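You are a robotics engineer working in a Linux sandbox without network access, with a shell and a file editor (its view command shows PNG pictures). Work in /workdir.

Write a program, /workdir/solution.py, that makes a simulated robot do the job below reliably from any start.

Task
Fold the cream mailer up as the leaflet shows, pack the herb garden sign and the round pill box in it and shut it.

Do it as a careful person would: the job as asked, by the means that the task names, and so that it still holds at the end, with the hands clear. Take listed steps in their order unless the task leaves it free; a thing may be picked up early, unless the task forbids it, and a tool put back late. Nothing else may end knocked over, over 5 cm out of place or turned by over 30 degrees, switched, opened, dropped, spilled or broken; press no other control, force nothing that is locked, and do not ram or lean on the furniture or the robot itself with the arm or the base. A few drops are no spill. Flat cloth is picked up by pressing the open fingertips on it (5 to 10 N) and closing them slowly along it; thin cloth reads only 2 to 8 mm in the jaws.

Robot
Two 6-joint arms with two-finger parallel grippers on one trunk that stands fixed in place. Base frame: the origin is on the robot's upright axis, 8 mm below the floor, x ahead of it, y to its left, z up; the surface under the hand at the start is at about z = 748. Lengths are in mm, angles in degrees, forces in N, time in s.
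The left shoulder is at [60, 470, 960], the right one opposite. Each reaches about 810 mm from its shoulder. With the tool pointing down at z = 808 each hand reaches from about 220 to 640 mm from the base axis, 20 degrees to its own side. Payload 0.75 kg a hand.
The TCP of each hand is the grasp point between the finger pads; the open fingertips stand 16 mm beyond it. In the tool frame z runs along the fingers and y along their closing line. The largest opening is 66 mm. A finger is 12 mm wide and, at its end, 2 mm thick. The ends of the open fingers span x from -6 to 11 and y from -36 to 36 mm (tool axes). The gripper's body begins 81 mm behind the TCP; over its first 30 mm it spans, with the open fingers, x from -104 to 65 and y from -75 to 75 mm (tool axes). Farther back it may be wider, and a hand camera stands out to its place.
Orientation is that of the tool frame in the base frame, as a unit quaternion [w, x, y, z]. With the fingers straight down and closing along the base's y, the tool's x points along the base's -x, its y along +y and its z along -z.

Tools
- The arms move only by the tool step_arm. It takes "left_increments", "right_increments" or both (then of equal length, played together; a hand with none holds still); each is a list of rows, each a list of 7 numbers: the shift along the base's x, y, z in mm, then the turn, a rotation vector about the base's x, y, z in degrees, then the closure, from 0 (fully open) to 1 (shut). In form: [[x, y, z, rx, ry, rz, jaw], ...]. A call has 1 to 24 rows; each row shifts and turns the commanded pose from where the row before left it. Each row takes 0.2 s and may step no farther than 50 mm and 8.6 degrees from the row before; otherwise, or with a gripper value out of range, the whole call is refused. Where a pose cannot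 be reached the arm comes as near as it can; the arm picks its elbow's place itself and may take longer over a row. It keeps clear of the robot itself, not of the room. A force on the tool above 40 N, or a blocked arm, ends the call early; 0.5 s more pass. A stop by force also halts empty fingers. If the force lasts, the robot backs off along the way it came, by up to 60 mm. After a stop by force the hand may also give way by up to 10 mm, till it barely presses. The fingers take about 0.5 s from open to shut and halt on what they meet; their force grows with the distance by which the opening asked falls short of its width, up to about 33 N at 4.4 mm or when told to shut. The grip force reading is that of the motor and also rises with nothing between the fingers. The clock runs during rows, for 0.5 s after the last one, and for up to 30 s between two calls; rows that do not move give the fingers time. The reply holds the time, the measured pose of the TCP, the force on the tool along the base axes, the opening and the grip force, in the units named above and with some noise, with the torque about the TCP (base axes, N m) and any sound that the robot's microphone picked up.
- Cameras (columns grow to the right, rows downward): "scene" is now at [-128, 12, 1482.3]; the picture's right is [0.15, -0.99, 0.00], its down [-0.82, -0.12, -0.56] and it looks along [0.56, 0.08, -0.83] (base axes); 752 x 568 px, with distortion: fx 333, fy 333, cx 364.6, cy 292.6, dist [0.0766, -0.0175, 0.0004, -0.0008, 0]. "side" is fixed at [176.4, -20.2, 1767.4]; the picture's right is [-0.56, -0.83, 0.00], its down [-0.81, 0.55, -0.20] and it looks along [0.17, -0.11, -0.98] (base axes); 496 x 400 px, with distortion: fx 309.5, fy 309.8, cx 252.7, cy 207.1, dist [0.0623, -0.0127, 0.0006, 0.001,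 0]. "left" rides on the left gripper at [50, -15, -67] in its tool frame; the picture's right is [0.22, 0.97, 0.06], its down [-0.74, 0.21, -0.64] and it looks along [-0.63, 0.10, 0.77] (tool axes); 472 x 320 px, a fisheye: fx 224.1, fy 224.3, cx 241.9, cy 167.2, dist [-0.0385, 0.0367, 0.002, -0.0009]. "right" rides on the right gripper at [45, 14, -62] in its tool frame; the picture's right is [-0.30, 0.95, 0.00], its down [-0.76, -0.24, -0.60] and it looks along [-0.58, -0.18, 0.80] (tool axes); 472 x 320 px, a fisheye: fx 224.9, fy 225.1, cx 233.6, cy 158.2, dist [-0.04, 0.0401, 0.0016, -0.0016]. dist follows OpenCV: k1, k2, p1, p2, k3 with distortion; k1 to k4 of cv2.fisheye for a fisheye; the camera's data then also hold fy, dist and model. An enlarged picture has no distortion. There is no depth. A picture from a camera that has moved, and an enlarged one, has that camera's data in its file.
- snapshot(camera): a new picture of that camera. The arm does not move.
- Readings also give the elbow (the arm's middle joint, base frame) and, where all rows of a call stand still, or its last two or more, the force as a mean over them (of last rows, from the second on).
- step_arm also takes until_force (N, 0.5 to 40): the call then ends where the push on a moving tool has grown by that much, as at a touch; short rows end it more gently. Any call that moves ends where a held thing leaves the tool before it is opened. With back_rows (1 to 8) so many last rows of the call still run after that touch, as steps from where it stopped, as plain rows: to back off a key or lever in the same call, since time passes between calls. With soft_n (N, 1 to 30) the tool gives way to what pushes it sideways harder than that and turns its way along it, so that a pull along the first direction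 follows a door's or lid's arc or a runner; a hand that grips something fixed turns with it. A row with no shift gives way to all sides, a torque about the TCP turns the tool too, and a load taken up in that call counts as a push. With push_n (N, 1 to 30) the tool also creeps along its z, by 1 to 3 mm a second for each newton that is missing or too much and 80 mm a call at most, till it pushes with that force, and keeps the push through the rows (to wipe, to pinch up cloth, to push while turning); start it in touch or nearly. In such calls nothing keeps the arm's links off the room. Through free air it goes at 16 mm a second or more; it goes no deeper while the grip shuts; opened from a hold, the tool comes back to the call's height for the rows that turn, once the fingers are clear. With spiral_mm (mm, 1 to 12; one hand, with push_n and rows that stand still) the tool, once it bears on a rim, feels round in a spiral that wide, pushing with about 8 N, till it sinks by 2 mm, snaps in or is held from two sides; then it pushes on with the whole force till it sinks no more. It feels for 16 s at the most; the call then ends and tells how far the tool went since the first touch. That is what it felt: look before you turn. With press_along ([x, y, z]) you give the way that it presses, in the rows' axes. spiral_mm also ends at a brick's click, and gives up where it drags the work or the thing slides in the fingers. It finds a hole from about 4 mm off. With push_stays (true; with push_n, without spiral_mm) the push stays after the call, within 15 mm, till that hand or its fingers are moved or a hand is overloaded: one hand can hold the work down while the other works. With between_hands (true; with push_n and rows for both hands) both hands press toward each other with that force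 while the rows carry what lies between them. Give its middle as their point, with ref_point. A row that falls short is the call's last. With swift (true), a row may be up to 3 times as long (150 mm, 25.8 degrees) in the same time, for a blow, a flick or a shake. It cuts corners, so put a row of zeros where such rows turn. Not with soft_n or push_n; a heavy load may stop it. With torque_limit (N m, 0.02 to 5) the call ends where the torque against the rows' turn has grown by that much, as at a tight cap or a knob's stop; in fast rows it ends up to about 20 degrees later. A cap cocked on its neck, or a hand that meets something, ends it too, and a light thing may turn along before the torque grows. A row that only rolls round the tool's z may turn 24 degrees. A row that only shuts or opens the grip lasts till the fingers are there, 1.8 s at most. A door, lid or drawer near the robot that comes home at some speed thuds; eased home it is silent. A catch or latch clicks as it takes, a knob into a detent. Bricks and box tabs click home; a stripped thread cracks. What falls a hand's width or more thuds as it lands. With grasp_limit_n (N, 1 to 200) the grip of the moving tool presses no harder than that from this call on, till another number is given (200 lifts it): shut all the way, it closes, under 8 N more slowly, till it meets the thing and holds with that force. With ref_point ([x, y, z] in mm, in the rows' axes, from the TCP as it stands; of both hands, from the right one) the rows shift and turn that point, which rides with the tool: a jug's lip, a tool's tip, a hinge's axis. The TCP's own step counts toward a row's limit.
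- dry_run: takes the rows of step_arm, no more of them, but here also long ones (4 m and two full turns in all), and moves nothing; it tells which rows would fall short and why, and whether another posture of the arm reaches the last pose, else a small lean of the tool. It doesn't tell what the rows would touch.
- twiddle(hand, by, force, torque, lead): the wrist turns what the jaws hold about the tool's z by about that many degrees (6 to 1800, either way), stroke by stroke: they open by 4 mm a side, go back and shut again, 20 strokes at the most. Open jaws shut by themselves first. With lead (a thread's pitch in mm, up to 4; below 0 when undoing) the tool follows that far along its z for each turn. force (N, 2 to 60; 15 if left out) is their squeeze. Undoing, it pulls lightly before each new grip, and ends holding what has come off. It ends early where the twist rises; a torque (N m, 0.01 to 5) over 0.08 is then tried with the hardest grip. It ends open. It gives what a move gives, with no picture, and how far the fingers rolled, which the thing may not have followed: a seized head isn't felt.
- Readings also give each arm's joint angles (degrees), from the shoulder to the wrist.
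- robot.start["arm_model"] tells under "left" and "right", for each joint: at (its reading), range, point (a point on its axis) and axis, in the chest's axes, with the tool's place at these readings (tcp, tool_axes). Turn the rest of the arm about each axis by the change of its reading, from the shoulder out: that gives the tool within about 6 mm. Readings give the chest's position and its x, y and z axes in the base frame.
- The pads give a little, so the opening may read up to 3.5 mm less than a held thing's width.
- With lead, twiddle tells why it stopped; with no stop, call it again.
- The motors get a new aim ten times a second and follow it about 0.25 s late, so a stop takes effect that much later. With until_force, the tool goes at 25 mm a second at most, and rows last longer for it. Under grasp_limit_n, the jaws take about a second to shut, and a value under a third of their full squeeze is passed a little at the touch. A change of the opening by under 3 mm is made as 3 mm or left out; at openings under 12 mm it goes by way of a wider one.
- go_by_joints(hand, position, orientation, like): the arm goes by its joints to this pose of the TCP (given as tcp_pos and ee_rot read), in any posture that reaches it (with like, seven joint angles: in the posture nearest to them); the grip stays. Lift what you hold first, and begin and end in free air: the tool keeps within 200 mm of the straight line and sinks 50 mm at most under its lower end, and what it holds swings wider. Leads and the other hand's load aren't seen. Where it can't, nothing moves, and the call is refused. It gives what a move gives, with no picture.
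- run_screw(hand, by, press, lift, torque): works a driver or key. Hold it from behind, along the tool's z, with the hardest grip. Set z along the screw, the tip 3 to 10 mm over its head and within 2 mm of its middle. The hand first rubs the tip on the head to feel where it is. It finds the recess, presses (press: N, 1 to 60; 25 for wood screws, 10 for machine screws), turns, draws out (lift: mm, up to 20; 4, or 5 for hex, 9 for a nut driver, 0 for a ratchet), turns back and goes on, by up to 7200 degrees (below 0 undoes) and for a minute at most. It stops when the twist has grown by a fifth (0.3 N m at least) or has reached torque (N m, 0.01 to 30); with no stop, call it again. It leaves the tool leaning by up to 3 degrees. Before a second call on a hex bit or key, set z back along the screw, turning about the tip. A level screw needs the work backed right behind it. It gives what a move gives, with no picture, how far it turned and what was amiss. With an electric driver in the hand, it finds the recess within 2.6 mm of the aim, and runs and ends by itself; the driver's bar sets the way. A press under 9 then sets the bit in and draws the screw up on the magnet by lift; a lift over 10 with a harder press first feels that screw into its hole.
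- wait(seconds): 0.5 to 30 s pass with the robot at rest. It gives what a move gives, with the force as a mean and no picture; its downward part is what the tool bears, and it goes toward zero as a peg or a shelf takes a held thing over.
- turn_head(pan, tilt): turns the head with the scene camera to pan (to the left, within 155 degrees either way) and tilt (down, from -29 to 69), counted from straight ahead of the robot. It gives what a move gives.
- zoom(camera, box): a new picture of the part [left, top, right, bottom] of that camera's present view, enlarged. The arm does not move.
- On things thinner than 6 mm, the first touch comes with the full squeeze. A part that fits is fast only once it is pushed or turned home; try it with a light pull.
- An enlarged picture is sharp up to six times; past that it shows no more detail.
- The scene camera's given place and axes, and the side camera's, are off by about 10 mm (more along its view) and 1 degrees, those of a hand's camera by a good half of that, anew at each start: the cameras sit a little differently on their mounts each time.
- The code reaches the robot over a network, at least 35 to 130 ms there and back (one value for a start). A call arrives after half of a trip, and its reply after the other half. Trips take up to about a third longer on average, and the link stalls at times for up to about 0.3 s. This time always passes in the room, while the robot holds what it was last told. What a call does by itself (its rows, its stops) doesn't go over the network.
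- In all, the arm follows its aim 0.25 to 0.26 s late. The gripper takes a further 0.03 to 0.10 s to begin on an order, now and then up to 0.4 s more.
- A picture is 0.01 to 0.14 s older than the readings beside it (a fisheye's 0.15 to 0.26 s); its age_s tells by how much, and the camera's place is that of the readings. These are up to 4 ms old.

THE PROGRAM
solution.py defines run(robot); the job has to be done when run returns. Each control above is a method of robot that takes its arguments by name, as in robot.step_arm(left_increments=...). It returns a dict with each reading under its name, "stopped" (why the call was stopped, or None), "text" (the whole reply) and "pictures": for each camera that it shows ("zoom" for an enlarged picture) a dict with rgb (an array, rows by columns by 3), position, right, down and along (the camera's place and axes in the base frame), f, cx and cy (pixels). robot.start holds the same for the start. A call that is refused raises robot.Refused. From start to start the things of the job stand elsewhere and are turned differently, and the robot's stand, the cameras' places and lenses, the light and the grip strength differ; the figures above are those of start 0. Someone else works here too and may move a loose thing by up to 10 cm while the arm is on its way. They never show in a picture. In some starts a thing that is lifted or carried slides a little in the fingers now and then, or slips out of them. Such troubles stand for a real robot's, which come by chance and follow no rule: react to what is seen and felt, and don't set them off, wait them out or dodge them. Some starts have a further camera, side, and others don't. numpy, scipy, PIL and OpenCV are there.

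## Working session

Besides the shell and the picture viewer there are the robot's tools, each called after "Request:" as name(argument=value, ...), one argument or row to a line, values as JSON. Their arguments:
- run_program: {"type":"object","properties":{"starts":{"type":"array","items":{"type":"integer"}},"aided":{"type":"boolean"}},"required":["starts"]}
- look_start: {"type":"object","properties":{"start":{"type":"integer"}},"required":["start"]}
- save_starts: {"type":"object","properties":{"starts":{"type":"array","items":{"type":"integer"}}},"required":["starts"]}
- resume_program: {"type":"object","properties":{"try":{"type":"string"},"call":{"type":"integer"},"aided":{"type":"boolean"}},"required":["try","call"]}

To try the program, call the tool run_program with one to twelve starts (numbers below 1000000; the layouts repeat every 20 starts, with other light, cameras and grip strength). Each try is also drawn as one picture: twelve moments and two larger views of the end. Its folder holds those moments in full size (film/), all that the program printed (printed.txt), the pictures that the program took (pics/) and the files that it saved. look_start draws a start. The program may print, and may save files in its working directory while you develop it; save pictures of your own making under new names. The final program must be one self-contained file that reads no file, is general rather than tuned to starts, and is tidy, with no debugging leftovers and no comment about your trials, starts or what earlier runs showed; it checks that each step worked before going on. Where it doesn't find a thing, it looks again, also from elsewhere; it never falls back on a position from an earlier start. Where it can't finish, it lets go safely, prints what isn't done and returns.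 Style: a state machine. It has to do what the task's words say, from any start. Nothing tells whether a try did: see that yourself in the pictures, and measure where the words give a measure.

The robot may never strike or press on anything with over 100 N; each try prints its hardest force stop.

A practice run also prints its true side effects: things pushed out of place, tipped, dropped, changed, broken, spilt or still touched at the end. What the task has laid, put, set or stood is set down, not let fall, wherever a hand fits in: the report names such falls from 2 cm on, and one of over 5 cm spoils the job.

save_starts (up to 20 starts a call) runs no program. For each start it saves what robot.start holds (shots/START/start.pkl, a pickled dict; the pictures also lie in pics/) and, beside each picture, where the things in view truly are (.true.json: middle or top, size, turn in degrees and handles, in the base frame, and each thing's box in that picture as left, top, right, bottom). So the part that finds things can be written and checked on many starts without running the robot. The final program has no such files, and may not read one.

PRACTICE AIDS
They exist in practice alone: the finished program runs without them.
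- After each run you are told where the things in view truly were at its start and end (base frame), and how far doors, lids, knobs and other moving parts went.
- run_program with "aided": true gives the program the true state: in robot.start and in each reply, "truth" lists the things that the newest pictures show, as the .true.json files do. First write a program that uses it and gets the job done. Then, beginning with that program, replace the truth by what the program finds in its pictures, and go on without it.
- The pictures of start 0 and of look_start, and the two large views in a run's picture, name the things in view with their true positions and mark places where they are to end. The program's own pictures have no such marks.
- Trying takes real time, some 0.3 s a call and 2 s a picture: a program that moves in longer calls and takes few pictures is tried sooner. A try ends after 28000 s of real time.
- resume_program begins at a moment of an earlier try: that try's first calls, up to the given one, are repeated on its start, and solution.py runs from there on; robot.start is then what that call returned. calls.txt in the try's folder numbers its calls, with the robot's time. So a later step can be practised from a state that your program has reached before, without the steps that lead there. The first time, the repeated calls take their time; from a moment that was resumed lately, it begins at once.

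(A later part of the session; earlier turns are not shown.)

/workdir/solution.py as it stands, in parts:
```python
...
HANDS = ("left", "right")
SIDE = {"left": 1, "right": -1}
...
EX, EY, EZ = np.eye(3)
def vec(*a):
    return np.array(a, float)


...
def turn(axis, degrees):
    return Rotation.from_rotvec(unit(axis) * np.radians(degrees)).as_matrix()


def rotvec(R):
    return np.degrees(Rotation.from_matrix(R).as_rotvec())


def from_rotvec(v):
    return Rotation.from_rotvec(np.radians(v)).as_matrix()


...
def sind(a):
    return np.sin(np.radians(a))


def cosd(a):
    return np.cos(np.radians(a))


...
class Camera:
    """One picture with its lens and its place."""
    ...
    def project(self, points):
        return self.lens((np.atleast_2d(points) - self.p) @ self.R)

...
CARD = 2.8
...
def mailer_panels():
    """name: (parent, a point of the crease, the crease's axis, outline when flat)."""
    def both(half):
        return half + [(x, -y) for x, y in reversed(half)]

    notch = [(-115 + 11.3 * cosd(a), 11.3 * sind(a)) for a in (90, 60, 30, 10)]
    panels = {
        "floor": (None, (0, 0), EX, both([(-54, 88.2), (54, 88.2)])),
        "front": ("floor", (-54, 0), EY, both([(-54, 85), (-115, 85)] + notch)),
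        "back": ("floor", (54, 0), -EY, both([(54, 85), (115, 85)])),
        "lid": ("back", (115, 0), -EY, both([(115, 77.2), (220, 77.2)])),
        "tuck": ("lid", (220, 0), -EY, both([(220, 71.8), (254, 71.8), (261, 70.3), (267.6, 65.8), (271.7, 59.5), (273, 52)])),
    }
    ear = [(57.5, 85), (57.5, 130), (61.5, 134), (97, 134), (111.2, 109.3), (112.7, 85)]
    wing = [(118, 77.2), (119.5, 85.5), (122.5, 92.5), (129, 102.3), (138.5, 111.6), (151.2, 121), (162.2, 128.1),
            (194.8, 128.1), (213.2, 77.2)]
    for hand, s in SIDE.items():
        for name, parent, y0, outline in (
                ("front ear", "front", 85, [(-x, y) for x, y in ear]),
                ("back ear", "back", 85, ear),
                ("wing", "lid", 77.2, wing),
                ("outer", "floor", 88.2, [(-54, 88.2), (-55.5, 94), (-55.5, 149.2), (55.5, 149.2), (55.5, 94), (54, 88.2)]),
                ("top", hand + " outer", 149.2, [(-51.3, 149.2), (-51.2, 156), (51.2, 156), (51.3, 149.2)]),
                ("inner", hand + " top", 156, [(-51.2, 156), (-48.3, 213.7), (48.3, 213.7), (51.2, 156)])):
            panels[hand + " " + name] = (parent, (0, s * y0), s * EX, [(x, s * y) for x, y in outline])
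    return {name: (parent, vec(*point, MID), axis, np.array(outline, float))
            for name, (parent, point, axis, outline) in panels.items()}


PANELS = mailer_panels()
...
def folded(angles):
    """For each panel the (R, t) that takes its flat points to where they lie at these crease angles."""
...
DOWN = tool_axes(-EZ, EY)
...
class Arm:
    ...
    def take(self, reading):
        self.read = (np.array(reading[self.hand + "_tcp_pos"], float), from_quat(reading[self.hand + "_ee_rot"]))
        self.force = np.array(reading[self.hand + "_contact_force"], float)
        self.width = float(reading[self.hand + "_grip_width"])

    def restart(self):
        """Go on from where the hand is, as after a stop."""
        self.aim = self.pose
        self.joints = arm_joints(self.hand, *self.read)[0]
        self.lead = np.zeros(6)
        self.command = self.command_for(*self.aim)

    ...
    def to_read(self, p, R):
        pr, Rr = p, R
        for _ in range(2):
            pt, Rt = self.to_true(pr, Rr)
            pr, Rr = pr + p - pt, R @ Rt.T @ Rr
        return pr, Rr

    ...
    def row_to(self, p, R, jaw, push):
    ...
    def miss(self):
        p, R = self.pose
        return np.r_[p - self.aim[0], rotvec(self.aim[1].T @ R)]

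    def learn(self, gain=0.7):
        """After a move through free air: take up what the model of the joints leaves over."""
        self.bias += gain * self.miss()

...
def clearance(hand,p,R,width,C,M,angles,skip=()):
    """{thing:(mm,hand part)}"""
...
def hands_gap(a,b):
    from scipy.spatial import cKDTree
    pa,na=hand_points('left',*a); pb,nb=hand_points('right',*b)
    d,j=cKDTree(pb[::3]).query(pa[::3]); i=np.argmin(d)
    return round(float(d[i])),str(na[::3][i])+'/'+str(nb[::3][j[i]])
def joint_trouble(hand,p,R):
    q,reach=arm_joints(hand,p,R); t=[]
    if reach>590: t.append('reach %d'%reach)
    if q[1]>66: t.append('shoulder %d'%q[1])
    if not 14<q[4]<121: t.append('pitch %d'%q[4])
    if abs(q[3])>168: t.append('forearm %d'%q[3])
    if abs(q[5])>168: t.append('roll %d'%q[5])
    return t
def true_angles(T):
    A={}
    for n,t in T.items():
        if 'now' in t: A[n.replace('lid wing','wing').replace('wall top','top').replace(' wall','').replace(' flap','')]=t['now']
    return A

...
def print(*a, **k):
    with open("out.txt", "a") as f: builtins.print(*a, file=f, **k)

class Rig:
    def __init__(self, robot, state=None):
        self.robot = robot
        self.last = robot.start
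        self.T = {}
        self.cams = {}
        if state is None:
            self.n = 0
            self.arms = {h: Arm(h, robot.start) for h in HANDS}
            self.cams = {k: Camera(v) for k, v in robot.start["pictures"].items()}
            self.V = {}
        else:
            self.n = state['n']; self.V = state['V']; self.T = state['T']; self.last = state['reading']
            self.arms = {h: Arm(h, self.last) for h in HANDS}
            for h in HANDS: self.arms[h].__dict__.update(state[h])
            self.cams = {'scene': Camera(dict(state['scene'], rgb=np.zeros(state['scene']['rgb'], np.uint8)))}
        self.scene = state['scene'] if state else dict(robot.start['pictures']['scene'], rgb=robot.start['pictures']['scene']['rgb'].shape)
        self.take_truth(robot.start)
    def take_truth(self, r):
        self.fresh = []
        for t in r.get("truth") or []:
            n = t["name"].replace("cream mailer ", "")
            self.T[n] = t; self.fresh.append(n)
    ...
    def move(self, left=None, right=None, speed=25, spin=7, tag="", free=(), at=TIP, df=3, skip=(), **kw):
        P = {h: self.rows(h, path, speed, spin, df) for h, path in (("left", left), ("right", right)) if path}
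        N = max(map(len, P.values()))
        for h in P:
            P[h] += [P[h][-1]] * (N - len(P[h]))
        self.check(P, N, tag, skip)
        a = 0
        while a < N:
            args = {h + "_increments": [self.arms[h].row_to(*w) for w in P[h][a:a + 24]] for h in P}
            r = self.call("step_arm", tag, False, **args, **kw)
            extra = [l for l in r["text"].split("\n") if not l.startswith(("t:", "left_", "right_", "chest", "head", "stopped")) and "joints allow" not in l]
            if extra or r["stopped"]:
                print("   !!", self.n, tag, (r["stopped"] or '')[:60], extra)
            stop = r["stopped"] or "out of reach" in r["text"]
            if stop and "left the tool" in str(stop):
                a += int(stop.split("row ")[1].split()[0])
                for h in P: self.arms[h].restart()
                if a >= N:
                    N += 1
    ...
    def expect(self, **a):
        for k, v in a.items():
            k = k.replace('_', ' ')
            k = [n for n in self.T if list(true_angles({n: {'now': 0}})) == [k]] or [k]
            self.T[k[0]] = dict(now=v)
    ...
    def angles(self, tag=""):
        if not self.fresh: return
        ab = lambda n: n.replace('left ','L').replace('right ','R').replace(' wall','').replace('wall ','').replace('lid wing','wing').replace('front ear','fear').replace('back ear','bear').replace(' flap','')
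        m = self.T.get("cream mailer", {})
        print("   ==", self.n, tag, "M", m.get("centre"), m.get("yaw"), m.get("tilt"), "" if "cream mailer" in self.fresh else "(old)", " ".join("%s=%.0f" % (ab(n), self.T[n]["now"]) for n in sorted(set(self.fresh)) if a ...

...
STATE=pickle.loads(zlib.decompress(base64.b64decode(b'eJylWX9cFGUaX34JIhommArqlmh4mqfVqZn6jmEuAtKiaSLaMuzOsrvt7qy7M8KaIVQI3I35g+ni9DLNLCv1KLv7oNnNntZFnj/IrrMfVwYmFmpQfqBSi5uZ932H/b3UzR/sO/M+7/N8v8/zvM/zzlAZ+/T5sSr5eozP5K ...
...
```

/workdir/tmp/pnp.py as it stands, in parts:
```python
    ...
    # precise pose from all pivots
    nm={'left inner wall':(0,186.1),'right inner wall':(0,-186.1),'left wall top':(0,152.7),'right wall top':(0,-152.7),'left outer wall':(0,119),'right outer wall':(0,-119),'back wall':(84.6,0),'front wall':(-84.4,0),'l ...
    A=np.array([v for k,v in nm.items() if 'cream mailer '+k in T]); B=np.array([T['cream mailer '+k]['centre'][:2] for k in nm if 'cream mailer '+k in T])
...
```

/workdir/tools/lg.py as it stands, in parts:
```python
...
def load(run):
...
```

View /workdir/tmp/m.png

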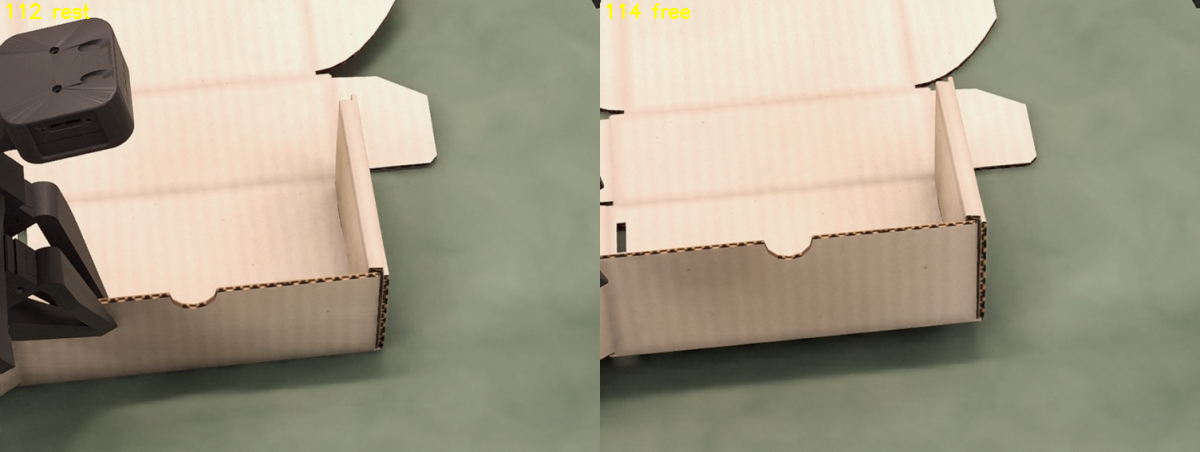

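```bash
cd /workdir
mkdir -p old; cp src/dev.py old/dev1.py; cp tools/mk.py old/mk1.py; mv exp/e*.py exp/common.py old/
cat > src/rig.py <<'E'


# ----------------------------------------------------------------------------
# Moves. They are written for the right hand in the mailer's frame; the left
# hand makes their mirror image.
# ----------------------------------------------------------------------------

TIP = vec(3.5, 0, 16)
OPEN = 66.0
NO_FORCE = np.zeros(3)


class Trouble(Exception):
    """A step did not go as it should."""


def lean(toward, tilt, yaw):
    """The tool turned by yaw about the upright, then tilted so that the fingers point to the bearing `toward`."""
    return turn(turn(EZ, toward) @ EY, -tilt) @ turn(EZ, yaw) @ DOWN


def steps(a, b, n):
    return np.linspace(a, b, n + 1)[1:]


class Rig:
    def __init__(self, robot):
        self.robot = robot
        self.arms = {name: Arm(name, robot.start) for name in HANDS}
        self.heard = []

    def call(self, name, **arguments):
        reply = getattr(self.robot, name)(**arguments)
        if "left_tcp_pos" in reply:
            for arm in self.arms.values():
                arm.take(reply)
        for line in reply["text"].split("\n"):
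            if line.startswith("heard:"):
                self.heard += [word.strip() for word in line[6:].split(",")]
        return reply

    def rows(self, arm, path, speed):
        """Cut a path of (position, orientation, closure, force) into rows."""
        rows = []
        (p0, R0), jaw0, f0 = arm.aim, arm.jaw, arm.push
        for p, R, jaw, f in path:
            spin = rotvec(R @ R0.T)
            n = int(np.ceil(max(0.5, np.linalg.norm(p - p0) / speed, np.linalg.norm(spin) / 7, np.linalg.norm(f - f0) / 5)))
            rows += [(p0 + (p - p0) * s, from_rotvec(spin * s) @ R0, jaw0 + (jaw - jaw0) * s, f0 + (f - f0) * s)
                     for s in steps(0, 1, n)]
            p0, R0, jaw0, f0 = p, R, jaw, f
        return rows

    def move(self, paths, speed=30, free=False):
        """Play the hands' paths together. After a free move the arms learn what they missed by."""
        rows = {name: self.rows(self.arms[name], path, speed) for name, path in paths.items()}
        count = max(map(len, rows.values()))
        done = 0
        while done < count:
            batch = range(done, min(count, done + 24))
            reply = self.call("step_arm", **{
                name + "_increments": [self.arms[name].row_to(*own[min(i, len(own) - 1)]) for i in batch]
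                for name, own in rows.items()})
            why = reply["stopped"] or ("out of reach" if "out of reach" in reply["text"] else None)
            if not why:
                done += len(batch)
                continue
            for name in rows:
                self.arms[name].restart()
            if "left the tool" not in why:
                raise Trouble(why)
            done += int(why.split("row ")[1].split()[0])
            count = max(count, done + 1)
        if free:
            for name in rows:
                self.arms[name].learn()


class Hand:
    def __init__(self, rig, mailer, name):
        self.rig, self.mailer, self.name, self.arm = rig, mailer, name, rig.arms[name]
        self.mirror = np.diag([1.0, -SIDE[name], 1.0])

    def at(self, point, R, gap=0.0, pad=0, force=NO_FORCE):
        """A waypoint that puts a fingertip (pad -1 or 1), or the point between the two, at `point`."""
        axes = self.mailer.axes @ self.mirror
        R = axes @ R @ self.mirror
        tip = self.mirror @ (TIP + EY * pad * gap / 2)
        return self.mailer.origin + axes @ np.asarray(point, float) - R @ tip, R, 1 - gap / OPEN, axes @ np.asarray(force, float)

    def here(self, shift=NO_FORCE, gap=None, force=NO_FORCE):
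        axes = self.mailer.axes @ self.mirror
        p, R = self.arm.aim
        return p + axes @ np.asarray(shift, float), R, self.arm.jaw if gap is None else 1 - gap / OPEN, axes @ np.asarray(force, float)

    def tip(self):
        p, R = self.arm.pose
        return self.mirror @ self.mailer.axes.T @ (p + R @ TIP - self.mailer.origin)

    def go(self, *path, speed=30, free=False):
        self.rig.move({self.name: path}, speed, free)

    def way_home(self, height=130):
        rise = max(0.0, height - self.tip()[2])
        return [self.here(), self.here(EZ * rise), self.at((-10, -250, 150), lean(90, 20, 90), OPEN * (1 - self.arm.jaw))]

    def home(self, height=130):
        self.go(*self.way_home(height), speed=40)

    def press(self, x, y, R, gap=OPEN, pad=0, force=20.0, above=80):
        """Hold the card down with the fingertips."""
        point = vec(x, y, CARD + 5 * abs(R[2, 0]))
        self.go(self.at(point + EZ * above, R, gap, pad), self.at(point + EZ * 12, R, gap, pad), free=True)
        self.go(self.at(point, R, gap, pad), self.at(point, R, gap, pad, -EZ * force), speed=5)
E
cat > src/fold.py <<'E'


# ----------------------------------------------------------------------------
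# Folding. Card springs back by about half, so a flap that has to stay is
# folded far past its place.
# ----------------------------------------------------------------------------


class Mailer:
    """Where the mailer is and how far each crease is folded."""

    def __init__(self):
        self.origin, self.yaw, self.angles = np.zeros(3), 0.0, dict.fromkeys(PANELS, 0.0)

    @property
    def axes(self):
        return turn(EZ, self.yaw)


def on_panel(name, x, y, z=0.0, **angles):
    """Where a point of the flat blank lies when the creases stand at these angles."""
    R, t = folded({key.replace("_", " "): a for key, a in angles.items()})[name]
    return R @ vec(x, y, z) + t


def slide(left, right, x, y, yaw):
    """Drag the card over the table with a fingertip on each side flap."""
    mailer, hands = left.mailer, (left, right)
    R = lean(100, 35, 90)
    spot = vec(0, -150, CARD + 3)

    def both(height, force=NO_FORCE):
        return {hand.name: [hand.at(spot + EZ * height, R, force=force)] for hand in hands}

    left.rig.move(both(60))
    left.rig.move(both(10), free=True)
    left.rig.move(both(0, -EZ * 5), 4)
    start, goal = np.r_[mailer.origin[:2], mailer.yaw], vec(x, y, yaw)
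    paths = {hand.name: [] for hand in hands}
    for share in steps(0, 1, 8):
        mailer.origin[0], mailer.origin[1], mailer.yaw = start + (goal - start) * share
        for name, path in both(0, -EZ * 5).items():
            paths[name] += path
    left.rig.move(paths, 12)
    left.rig.move({hand.name: hand.way_home(60) for hand in hands}, 40)


def scoop(hand, holder, edge, outward, hinge, axis, R, pad, angle, preload, moment):
    """Lift a flat edge by friction: a fingertip on the table presses against it and follows it round its crease."""
    edge, outward, hinge = vec(*edge, 1), vec(*outward, 0), vec(*hinge, 1)
    lift = moment / np.linalg.norm(np.cross(edge - hinge, axis))

    def lifted(a, push=0.0, off=0.0):
        swing = turn(axis, a)
        force = swing @ (EZ * lift * min(1, a / 10) - outward * push) if push else NO_FORCE
        return hand.at(hinge + swing @ (edge + outward * off - hinge), R, OPEN, pad, force)

    before = edge + outward * 9
    hand.go(hand.at(before + EZ * 70, R, OPEN, pad), hand.at(before + EZ * 12, R, OPEN, pad), free=True)
    hand.go(hand.at(before, R, OPEN, pad, -EZ * 2), hand.at(edge, R, OPEN, pad, -EZ * 2), speed=4)
    brace = vec(outward[0], -outward[1], 0) * preload * 0.7
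    hand.rig.move({holder.name: [holder.here(force=brace - EZ * 22)],
                   hand.name: [hand.at(edge, R, OPEN, pad, -outward * preload - EZ * 2)]})
    hand.go(*[lifted(a, preload) for a in steps(0, angle, 9)], speed=20)
    hand.rig.peek('lift')
    hand.rig.move({holder.name: [holder.here(force=-EZ * 20)],
                   hand.name: [lifted(a, preload / 2) for a in steps(angle, angle / 2, 4)] + [lifted(angle / 2, off=18)]}, 15)


def start_back_wall(left, right):
    left.press(-15, 20, lean(90, 42, 90))
    scoop(right, left, (204, -103), (0.94, -0.34), (54, -103), -EY, lean(160, 6, 70), -1, 50, 7, 240)
    right.home()


def raise_back_wall(left, right):
    rest = right.mailer.angles["back"] + 0.6 * right.mailer.angles["lid"]
    R = lean(95, 50, 90)

    def behind(a, r, y, push=0.0):
        return right.at((54 + r * cosd(a), y, r * sind(a)), R, force=push * vec(-sind(a), 0, cosd(a)))

    entry = max(7.0, rest - 14)
    right.go(right.at((215, -120, 130), R), behind(entry, 182, -110), free=True)
    right.go(behind(entry, 182, -54), behind(entry + 8, 182, -54), speed=12)
    right.rig.peek('under')
    left.go(left.here(), left.here(EZ * 40))
    left.press(0, -175, lean(100, 35, 90), above=40)
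    right.go(*[behind(a, 180, -52) for a in steps(entry + 8, 100, 10)], behind(110, 165, -50), behind(120, 145, -48),
             behind(130, 125, -45, 2), behind(140, 120, -45, 4), speed=20)
    right.rig.peek('over')
    right.go(behind(125, 135, -48), behind(110, 165, -50), *[behind(a, 180, -52) for a in steps(110, 58, 5)],
             behind(58, 190, -170), speed=25)
    right.home()


def start_front_wall(left, right):
    left.press(27, -75, lean(90, 47, 90), 30)
    scoop(right, left, (-115, 42), (-1, 0), (-54, 42), EY, lean(50, 11, 90), 1, 55, 12, 200)
    right.go(right.here(EZ * 30))


def raise_front_wall(right):
    R = lean(15, 23, 90)

    def under(a, r=48, push=0.0):
        return right.at((-54 - r * cosd(a), 26, 2 + r * sind(a)), R, 33, 1, push * vec(sind(a), 0, cosd(a)))

    right.go(right.at((-124, 26, 40), R, 33, 1), right.at((-122, 26, 10), R, 33, 1), speed=12, free=True)
    right.go(under(0, 66), under(0, 56), under(8, 53), under(16, 50, 2), under(24, 48, 4), speed=5)
    right.go(*[under(a, push=4) for a in steps(24, 135, 10)], under(146, push=6), speed=12)
    right.rig.peek('over')
    right.go(*[under(a) for a in steps(146, 50, 8)], right.at((-90, 20, 110), R, 33, 1), speed=15)
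    right.home()


def fold_back_ear(hand):
    wall = hand.mailer.angles["back"]

    def behind(a, R, r=35, h=10, rise=0):
        point = on_panel("right back ear", 54 + h, -85 - r, -2, back=wall, right_back_ear=a)
        return hand.at(point + EZ * rise, R, 40, -1)

    side, upright, front = lean(105, 40, 90), lean(70, 12, 90), lean(-5, 30, 90)
    hand.go(hand.at((75, -190, 60), side, 40, -1), hand.at((75, -150, 14), side, 40, -1), free=True)
    hand.go(*[behind(a, side) for a in steps(-35, 75, 8)], behind(85, upright),
            behind(105, lean(10, 22, 90)), *[behind(a, front) for a in steps(105, 175, 5)], speed=8)
    hand.rig.peek('back ear')
    hand.go(*[behind(a, front) for a in steps(175, 105, 4)], behind(85, upright), behind(55, side),
            hand.at((20, -150, 60), side, 40, -1), speed=12)


def fold_front_ear(hand):
    wall = hand.mailer.angles["front"]
    R = lean(90, 40, 90)

    def behind(a, gap=50, r=35, h=10):
        return hand.at(on_panel("right front ear", -54 - h, -85 - r, -2, front=wall, right_front_ear=a), R, gap, -1)

    inward = [hand.at((-26, -72, 19), R, 46, -1), hand.at((-32, -58, 17), R, 36, -1), hand.at((-37, -45, 15), R, 30, -1)]
    hand.go(hand.at((-74, -170, 60), R, 50, -1), hand.at((-74, -150, 14), R, 50, -1), free=True)
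    hand.go(*[behind(a) for a in steps(-35, 85, 9)], speed=8)
    hand.rig.peek('front ear')
    hand.go(*inward, hand.at((-53, -45, 15), R, 0, -1), speed=5)
    hand.rig.peek('pinch')
    hand.go(*inward[::-1], hand.at((-27, -105, 22), R, 55, -1), hand.at((-27, -150, 80), R, 55, -1), speed=10)
E
cat > src/dev.py <<'E'

import pickle, time, json, builtins, traceback
np.set_printoptions(precision=1, suppress=True, linewidth=200)
def say(*a, **k):
    with open("out.txt", "a") as f: builtins.print(*a, file=f, **k)
def short(A):
    ab = lambda n: n.replace('left ','L').replace('right ','R').replace('front ear','fear').replace('back ear','bear')
    return " ".join("%s=%.0f" % (ab(n), a) for n, a in A.items() if abs(a) > 1.5)
PEEK = True
class DevRig(Rig):
    def __init__(s, robot, mailer, state=None):
        s.mailer = mailer; s.T = {}; s.n = 0; s.V = {}; s.op = ''; s.skip = (); s.shown = {}
        if state is None:
            Rig.__init__(s, robot)
            s.scene = dict(robot.start['pictures']['scene'], rgb=np.zeros(robot.start['pictures']['scene']['rgb'].shape[:2] + (0,)))
        else:
            s.robot = robot; s.heard = []; s.arms = {}
            for h in HANDS: s.arms[h] = Arm.__new__(Arm); s.arms[h].__dict__.update(state[h])
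            s.n, s.T, s.V, s.scene = state['n'], state['T'], state['V'], state['scene']; mailer.__dict__.update(state['mailer'])
        s.truth(robot.start)
    def truth(s, r):
        s.fresh = []
        for t in r.get("truth") or []:
            n = t["name"].replace("cream mailer ", ""); s.T[n] = t; s.fresh.append(n)
    def call(s, name, tag='', **kw):
        r = Rig.call(s, name, **kw); s.n += 1; s.truth(r)
        extra = [l for l in r["text"].split("\n") if not l.startswith(("t:", "left_", "right_", "chest", "head")) and "joints allow" not in l]
        if extra and name == 'step_arm': say("   !!", s.n, [e[:130] for e in extra])
        if 't' in r: s.V['t'] = r['t']
        s.log(dict(r, call=name, args=kw, tag=tag or s.op))
        return r
    def log(s, rec):
        rec['n'] = s.n
        rec["state"] = dict(n=s.n, V=s.V, T=s.T, scene=s.scene, mailer=s.mailer.__dict__, **{h: s.arms[h].__dict__ for h in HANDS})
        with open("log.pkl", "ab") as f: pickle.dump(rec, f)
    def mark(s, op, *skip):
        s.op = op; s.skip = skip; say('#', s.n, 't=%.0f' % s.V.get('t', 0), op); s.log(dict(call='mark', tag=op))
    def move(s, paths, speed=30, free=False):
        if PREVIEW: s.check({h: s.rows(s.arms[h], p, speed) for h, p in paths.items()})
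        Rig.move(s, paths, speed, free)
        for h in paths:
            a = s.arms[h]; m = a.miss()[:3] @ s.mailer.axes
            if np.linalg.norm(m) > 6: say('   ', s.n, h[0], 'miss', m, 'F', a.force, 'w', a.width)
    def check(s, P):
        N = max(map(len, P.values())); worst = {}; skip = set(s.skip); m = s.mailer
        for n, v in PANELS.items():
            if v[0] in skip: skip.add(n)
        for i in range(N - 1, -1, -1):
            S = {}
            for h in HANDS:
                p, R, j = P[h][min(i, len(P[h]) - 1)][:3] if h in P else (*s.arms[h].aim, s.arms[h].jaw)
                S[h] = (p, R, 66 * (1 - j))
                if h not in P: continue
                for n, (d, part) in clearance(h, *S[h], m.origin, m.axes, m.angles, skip).items():
                    if d < (10 if n == 'slab' else 5) and d < worst.get(h[0] + ':' + n, (99,))[0]: worst[h[0] + ':' + n] = (d, part, i)
                for t in joint_trouble(h, p, R): worst.setdefault(h[0] + ':' + t.split()[0], (t, i))
            if i % 2 == 0 or i == N - 1:
                d, part = hands_gap(S['left'], S['right'])
                if d < 12 and d < worst.get('hands', (99,))[0]: worst['hands'] = (d, part, i)
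        line = [f for f in traceback.extract_stack() if f.name not in ('move', 'go', 'check', 'home', 'press')][-1]
        if worst: say("   ??", line.name, SRC[line.lineno - 1].strip()[:50], '|', N, " ".join("%s%s" % (k, str(v).replace("'", "").replace(", ", ",")) for k, v in worst.items()))
    def peek(s, tag='', half=150, force=False):
        if PREVIEW or not (PEEK or force): return
        point = s.mailer.origin + s.mailer.axes @ vec(20, 0, 50); c = Camera(s.scene)
        u, v = c.project(point)[0]; H, W = c.rgb.shape[:2]
        b = half * c.f[0] / ((point - c.p) @ c.R[:, 2]); a = b * W / H
        u = np.clip(u, a, W - a); v = np.clip(v, b, H - b)
        s.call("zoom", tag, camera='scene', box=[float(x) for x in (u - a, v - b, u + a, v + b)])
        m = s.T.get("cream mailer", {}); A = true_angles(s.T)
        new = {n: a for n, a in A.items() if abs(a - s.shown.get(n, 0)) > 1.5}; s.shown.update(new)
        say("   ==", s.n, tag, "M", m.get("centre"), m.get("yaw", 0) + 90, m.get("tilt") or '', "" if "cream mailer" in s.fresh else "(old)", short({n: a or 1.6 for n, a in new.items()}) , 'w', *[a.width for a in s.arms.values()])
    def look(s, tag='look', **expect):
        if PREVIEW:
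            s.mailer.angles.update({k.replace('_', ' '): v for k, v in expect.items()}); return
        s.peek(tag, 190, True); m = s.T['cream mailer']
        s.mailer.origin[:2] = m['centre'][:2]; s.mailer.yaw = m['yaw'] + 90
        for n in ('front wall', 'back wall'):
            if n in s.fresh: ax = np.array(s.T[n]['axis']); s.mailer.yaw = np.degrees(np.arctan(-ax[0] / ax[1]))
        s.mailer.angles.update(true_angles(s.T))

CAL6={'left':[-5.06,4.11,1.83,-0.42,-0.57,0.11,1.24,-0.19,0.33,-3.3,-0.71,0.9,1.99,-0.49,3.,0.,0.,0.19,1.23,-0.05,-0.25],
'right':[8.88,2.9,-9.71,-0.82,-0.58,0.3,0.96,0.24,-0.71,-2.09,-1.94,2.07,-1.41,6.88,-2.39,0.,-0.19,0.71,1.36,0.26,0.18]}
def setup(robot):
    m = Mailer(); g = DevRig(robot, m, STATE)
    if STATE is None:
        for h in HANDS:
            x=np.array(CAL6[h]); a=g.arms[h]; a.mount,a.offsets,a.shift,a.flex=x[:6],x[6:12],x[12:15],x[15:21]; a.aim=a.pose
        m.origin=vec(364.1,23.9,745.3); m.yaw=-0.87
    return g, Hand(g, m, 'left'), Hand(g, m, 'right')
PREVIEW = False
E
cat > tools/mk.py <<'E'
# mk.py exp/file.py first last [run]  -> solution.py running stages first..last (resuming from that run's mark)
import sys,pickle,base64,zlib
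sys.path.insert(0,'/workdir/tools'); from lg import load
s=''.join(open('/workdir/src/'+f+'.py').read() for f in('core','model','arm','rig','fold','geom','dev'))
s+='\nFIRST,LAST=%r,%r\n'%tuple(sys.argv[2:4])
if len(sys.argv)>4:
    st=[r for r in load(sys.argv[4]) if r['call']=='mark' and r['tag']==sys.argv[2]][0]['state']; print('resume call',st['n'])
    s+='\nimport base64,zlib\nSTATE=pickle.loads(zlib.decompress(base64.b64decode(%r)))\n'%base64.b64encode(zlib.compress(pickle.dumps(st)))
else: s+='\nSTATE=None\n'
s+=open(sys.argv[1]).read()
compile(s,'solution.py','exec'); open('/workdir/solution.py','w').write(s)
E
cat > tools/pv.py <<'E'
# offline preview of solution.py (no physics)
import os,sys,pickle,numpy as np
os.chdir('/workdir/tmp')
if os.path.exists('out.txt'): os.remove('out.txt')
src=open('/workdir/solution.py').read(); G={}; exec(src,G); G['PREVIEW']=True; G['SRC']=src.split('\n')
start=pickle.load(open('/workdir/shots/6/start.pkl','rb'))
G['DevRig'].log=lambda *a:None
class Fake:
    start=start
    def step_arm(s,**k):
        r=dict(text='t:',stopped=None)
        for h,a in RIG[0][0].arms.items():
            p,R=a.to_read(*a.aim); q=G['Rotation'].from_matrix(R).as_quat()
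            r.update({h+'_tcp_pos':p,h+'_ee_rot':[q[3],*q[:3]],h+'_contact_force':[0,0,0],h+'_grip_width':66*(1-a.jaw),h+'_grasp_force':0})
        return r
RIG=[]; su=G['setup']
G['setup']=lambda r:(RIG.append(su(r)),RIG[0])[1]
G['run'](Fake())
print(''.join(l for l in open('out.txt') if '??' in l))
E
cat > exp/seq.py <<'E'

def run(robot):
    g,L,R=setup(robot)
    def s_align(): slide(L,R,350,-20,-15); g.look()
    def s_back0(): g.skip=['back']; start_back_wall(L,R); g.look(back=22)
    def s_back(): g.skip=['back']; raise_back_wall(L,R); L.home(); g.look(back=75)
    def s_move(): slide(L,R,390,-30,0); g.look()
    def s_front0(): g.skip=['front']; start_front_wall(L,R); g.look(front=20)
    def s_front(): g.skip=['front']; raise_front_wall(R); L.go(L.here(),L.here((0,-60,40))); L.home(); g.look(front=75)
    def ears(H,O):
        O.press(0,-112,lean(95,40,90)); g.look()
        g.skip=[H.name+' back ear']; fold_back_ear(H); g.look(**{H.name+'_back_ear':88})
        g.skip=['front']; fold_front_ear(H); g.look(**{H.name+'_front_ear':90}); g.skip=[]; g.move({h.name:h.way_home(80) for h in (H,O)},40)
    def s_rears(): ears(R,L)
    def s_lears(): ears(L,R)
    def s_end(): pass
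    S={k[2:]:v for k,v in sorted(((k,v) for k,v in locals().items() if k.startswith('s_')),key=lambda kv:kv[1].__code__.co_firstlineno)}; N=list(S)
    try:
        for n in N[N.index(FIRST):N.index(LAST)+1]: g.mark(n); S[n]()
        g.mark(N[N.index(LAST)+1])
    except Trouble as e: say('TROUBLE',e); g.peek('trouble')
E
python3 tools/mk.py exp/seq.py align lears && time python3 tools/pv.py
```

```text
   ?? start_front_wall left.press(27, -75, lean(90, 47, 90), 30) | 10 l:left back ear(0,fing+,9) l:left wing(0,rail,8)
   ?? start_front_wall left.press(27, -75, lean(90, 47, 90), 30) | 7 l:left back ear(0,fing+,6) l:left wing(4,rail,0)
   ?? scoop hand.rig.move({holder.name: [holder.here(force=bra | 3 l:left back ear(0,fing+,2)
   ?? scoop hand.rig.move({holder.name: [holder.here(force=-EZ | 7 l:left back ear(0,fing+,6)
   ?? raise_front_wall right.go(right.at((-124, 26, 40), R, 33, 1), right | 7 r:slab(6,rail,6)
   ?? raise_front_wall right.go(under(0, 66), under(0, 56), under(8, 53), | 10 r:slab(5,rail,1)
   ?? s_front def s_front(): g.skip=['front']; raise_front_wall( | 7 l:left back ear(0,fing+,3)
   ?? fold_back_ear hand.go(*[behind(a, side) for a in steps(-35, 75,  | 37 r:front(0,rail,36) r:back(3,tip-,36) r:right front ear(0,root+,29) r:right wing(0,rail,21)
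   ?? fold_back_ear hand.go(*[behind(a, front) for a in steps(175, 105 | 20 r:right wing(0,rail,11) r:front(0,root+,3) r:right front ear(0,root+,3)
   ?? fold_back_ear hand.go(*[behind(a, side) for a in steps(-35, 75,  | 37 l:front(0,rail,36) l:back(3,tip+,36) l:left front ear(0,root-,29) l:left wing(0,rail,21)
   ?? fold_back_ear hand.go(*[behind(a, front) for a in steps(175, 105 | 20 l:left wing(0,rail,11) l:front(0,root-,3) l:left front ear(0,root-,3)

real	0m2.958s
user	0m3.005s
sys	0m0.064s
```

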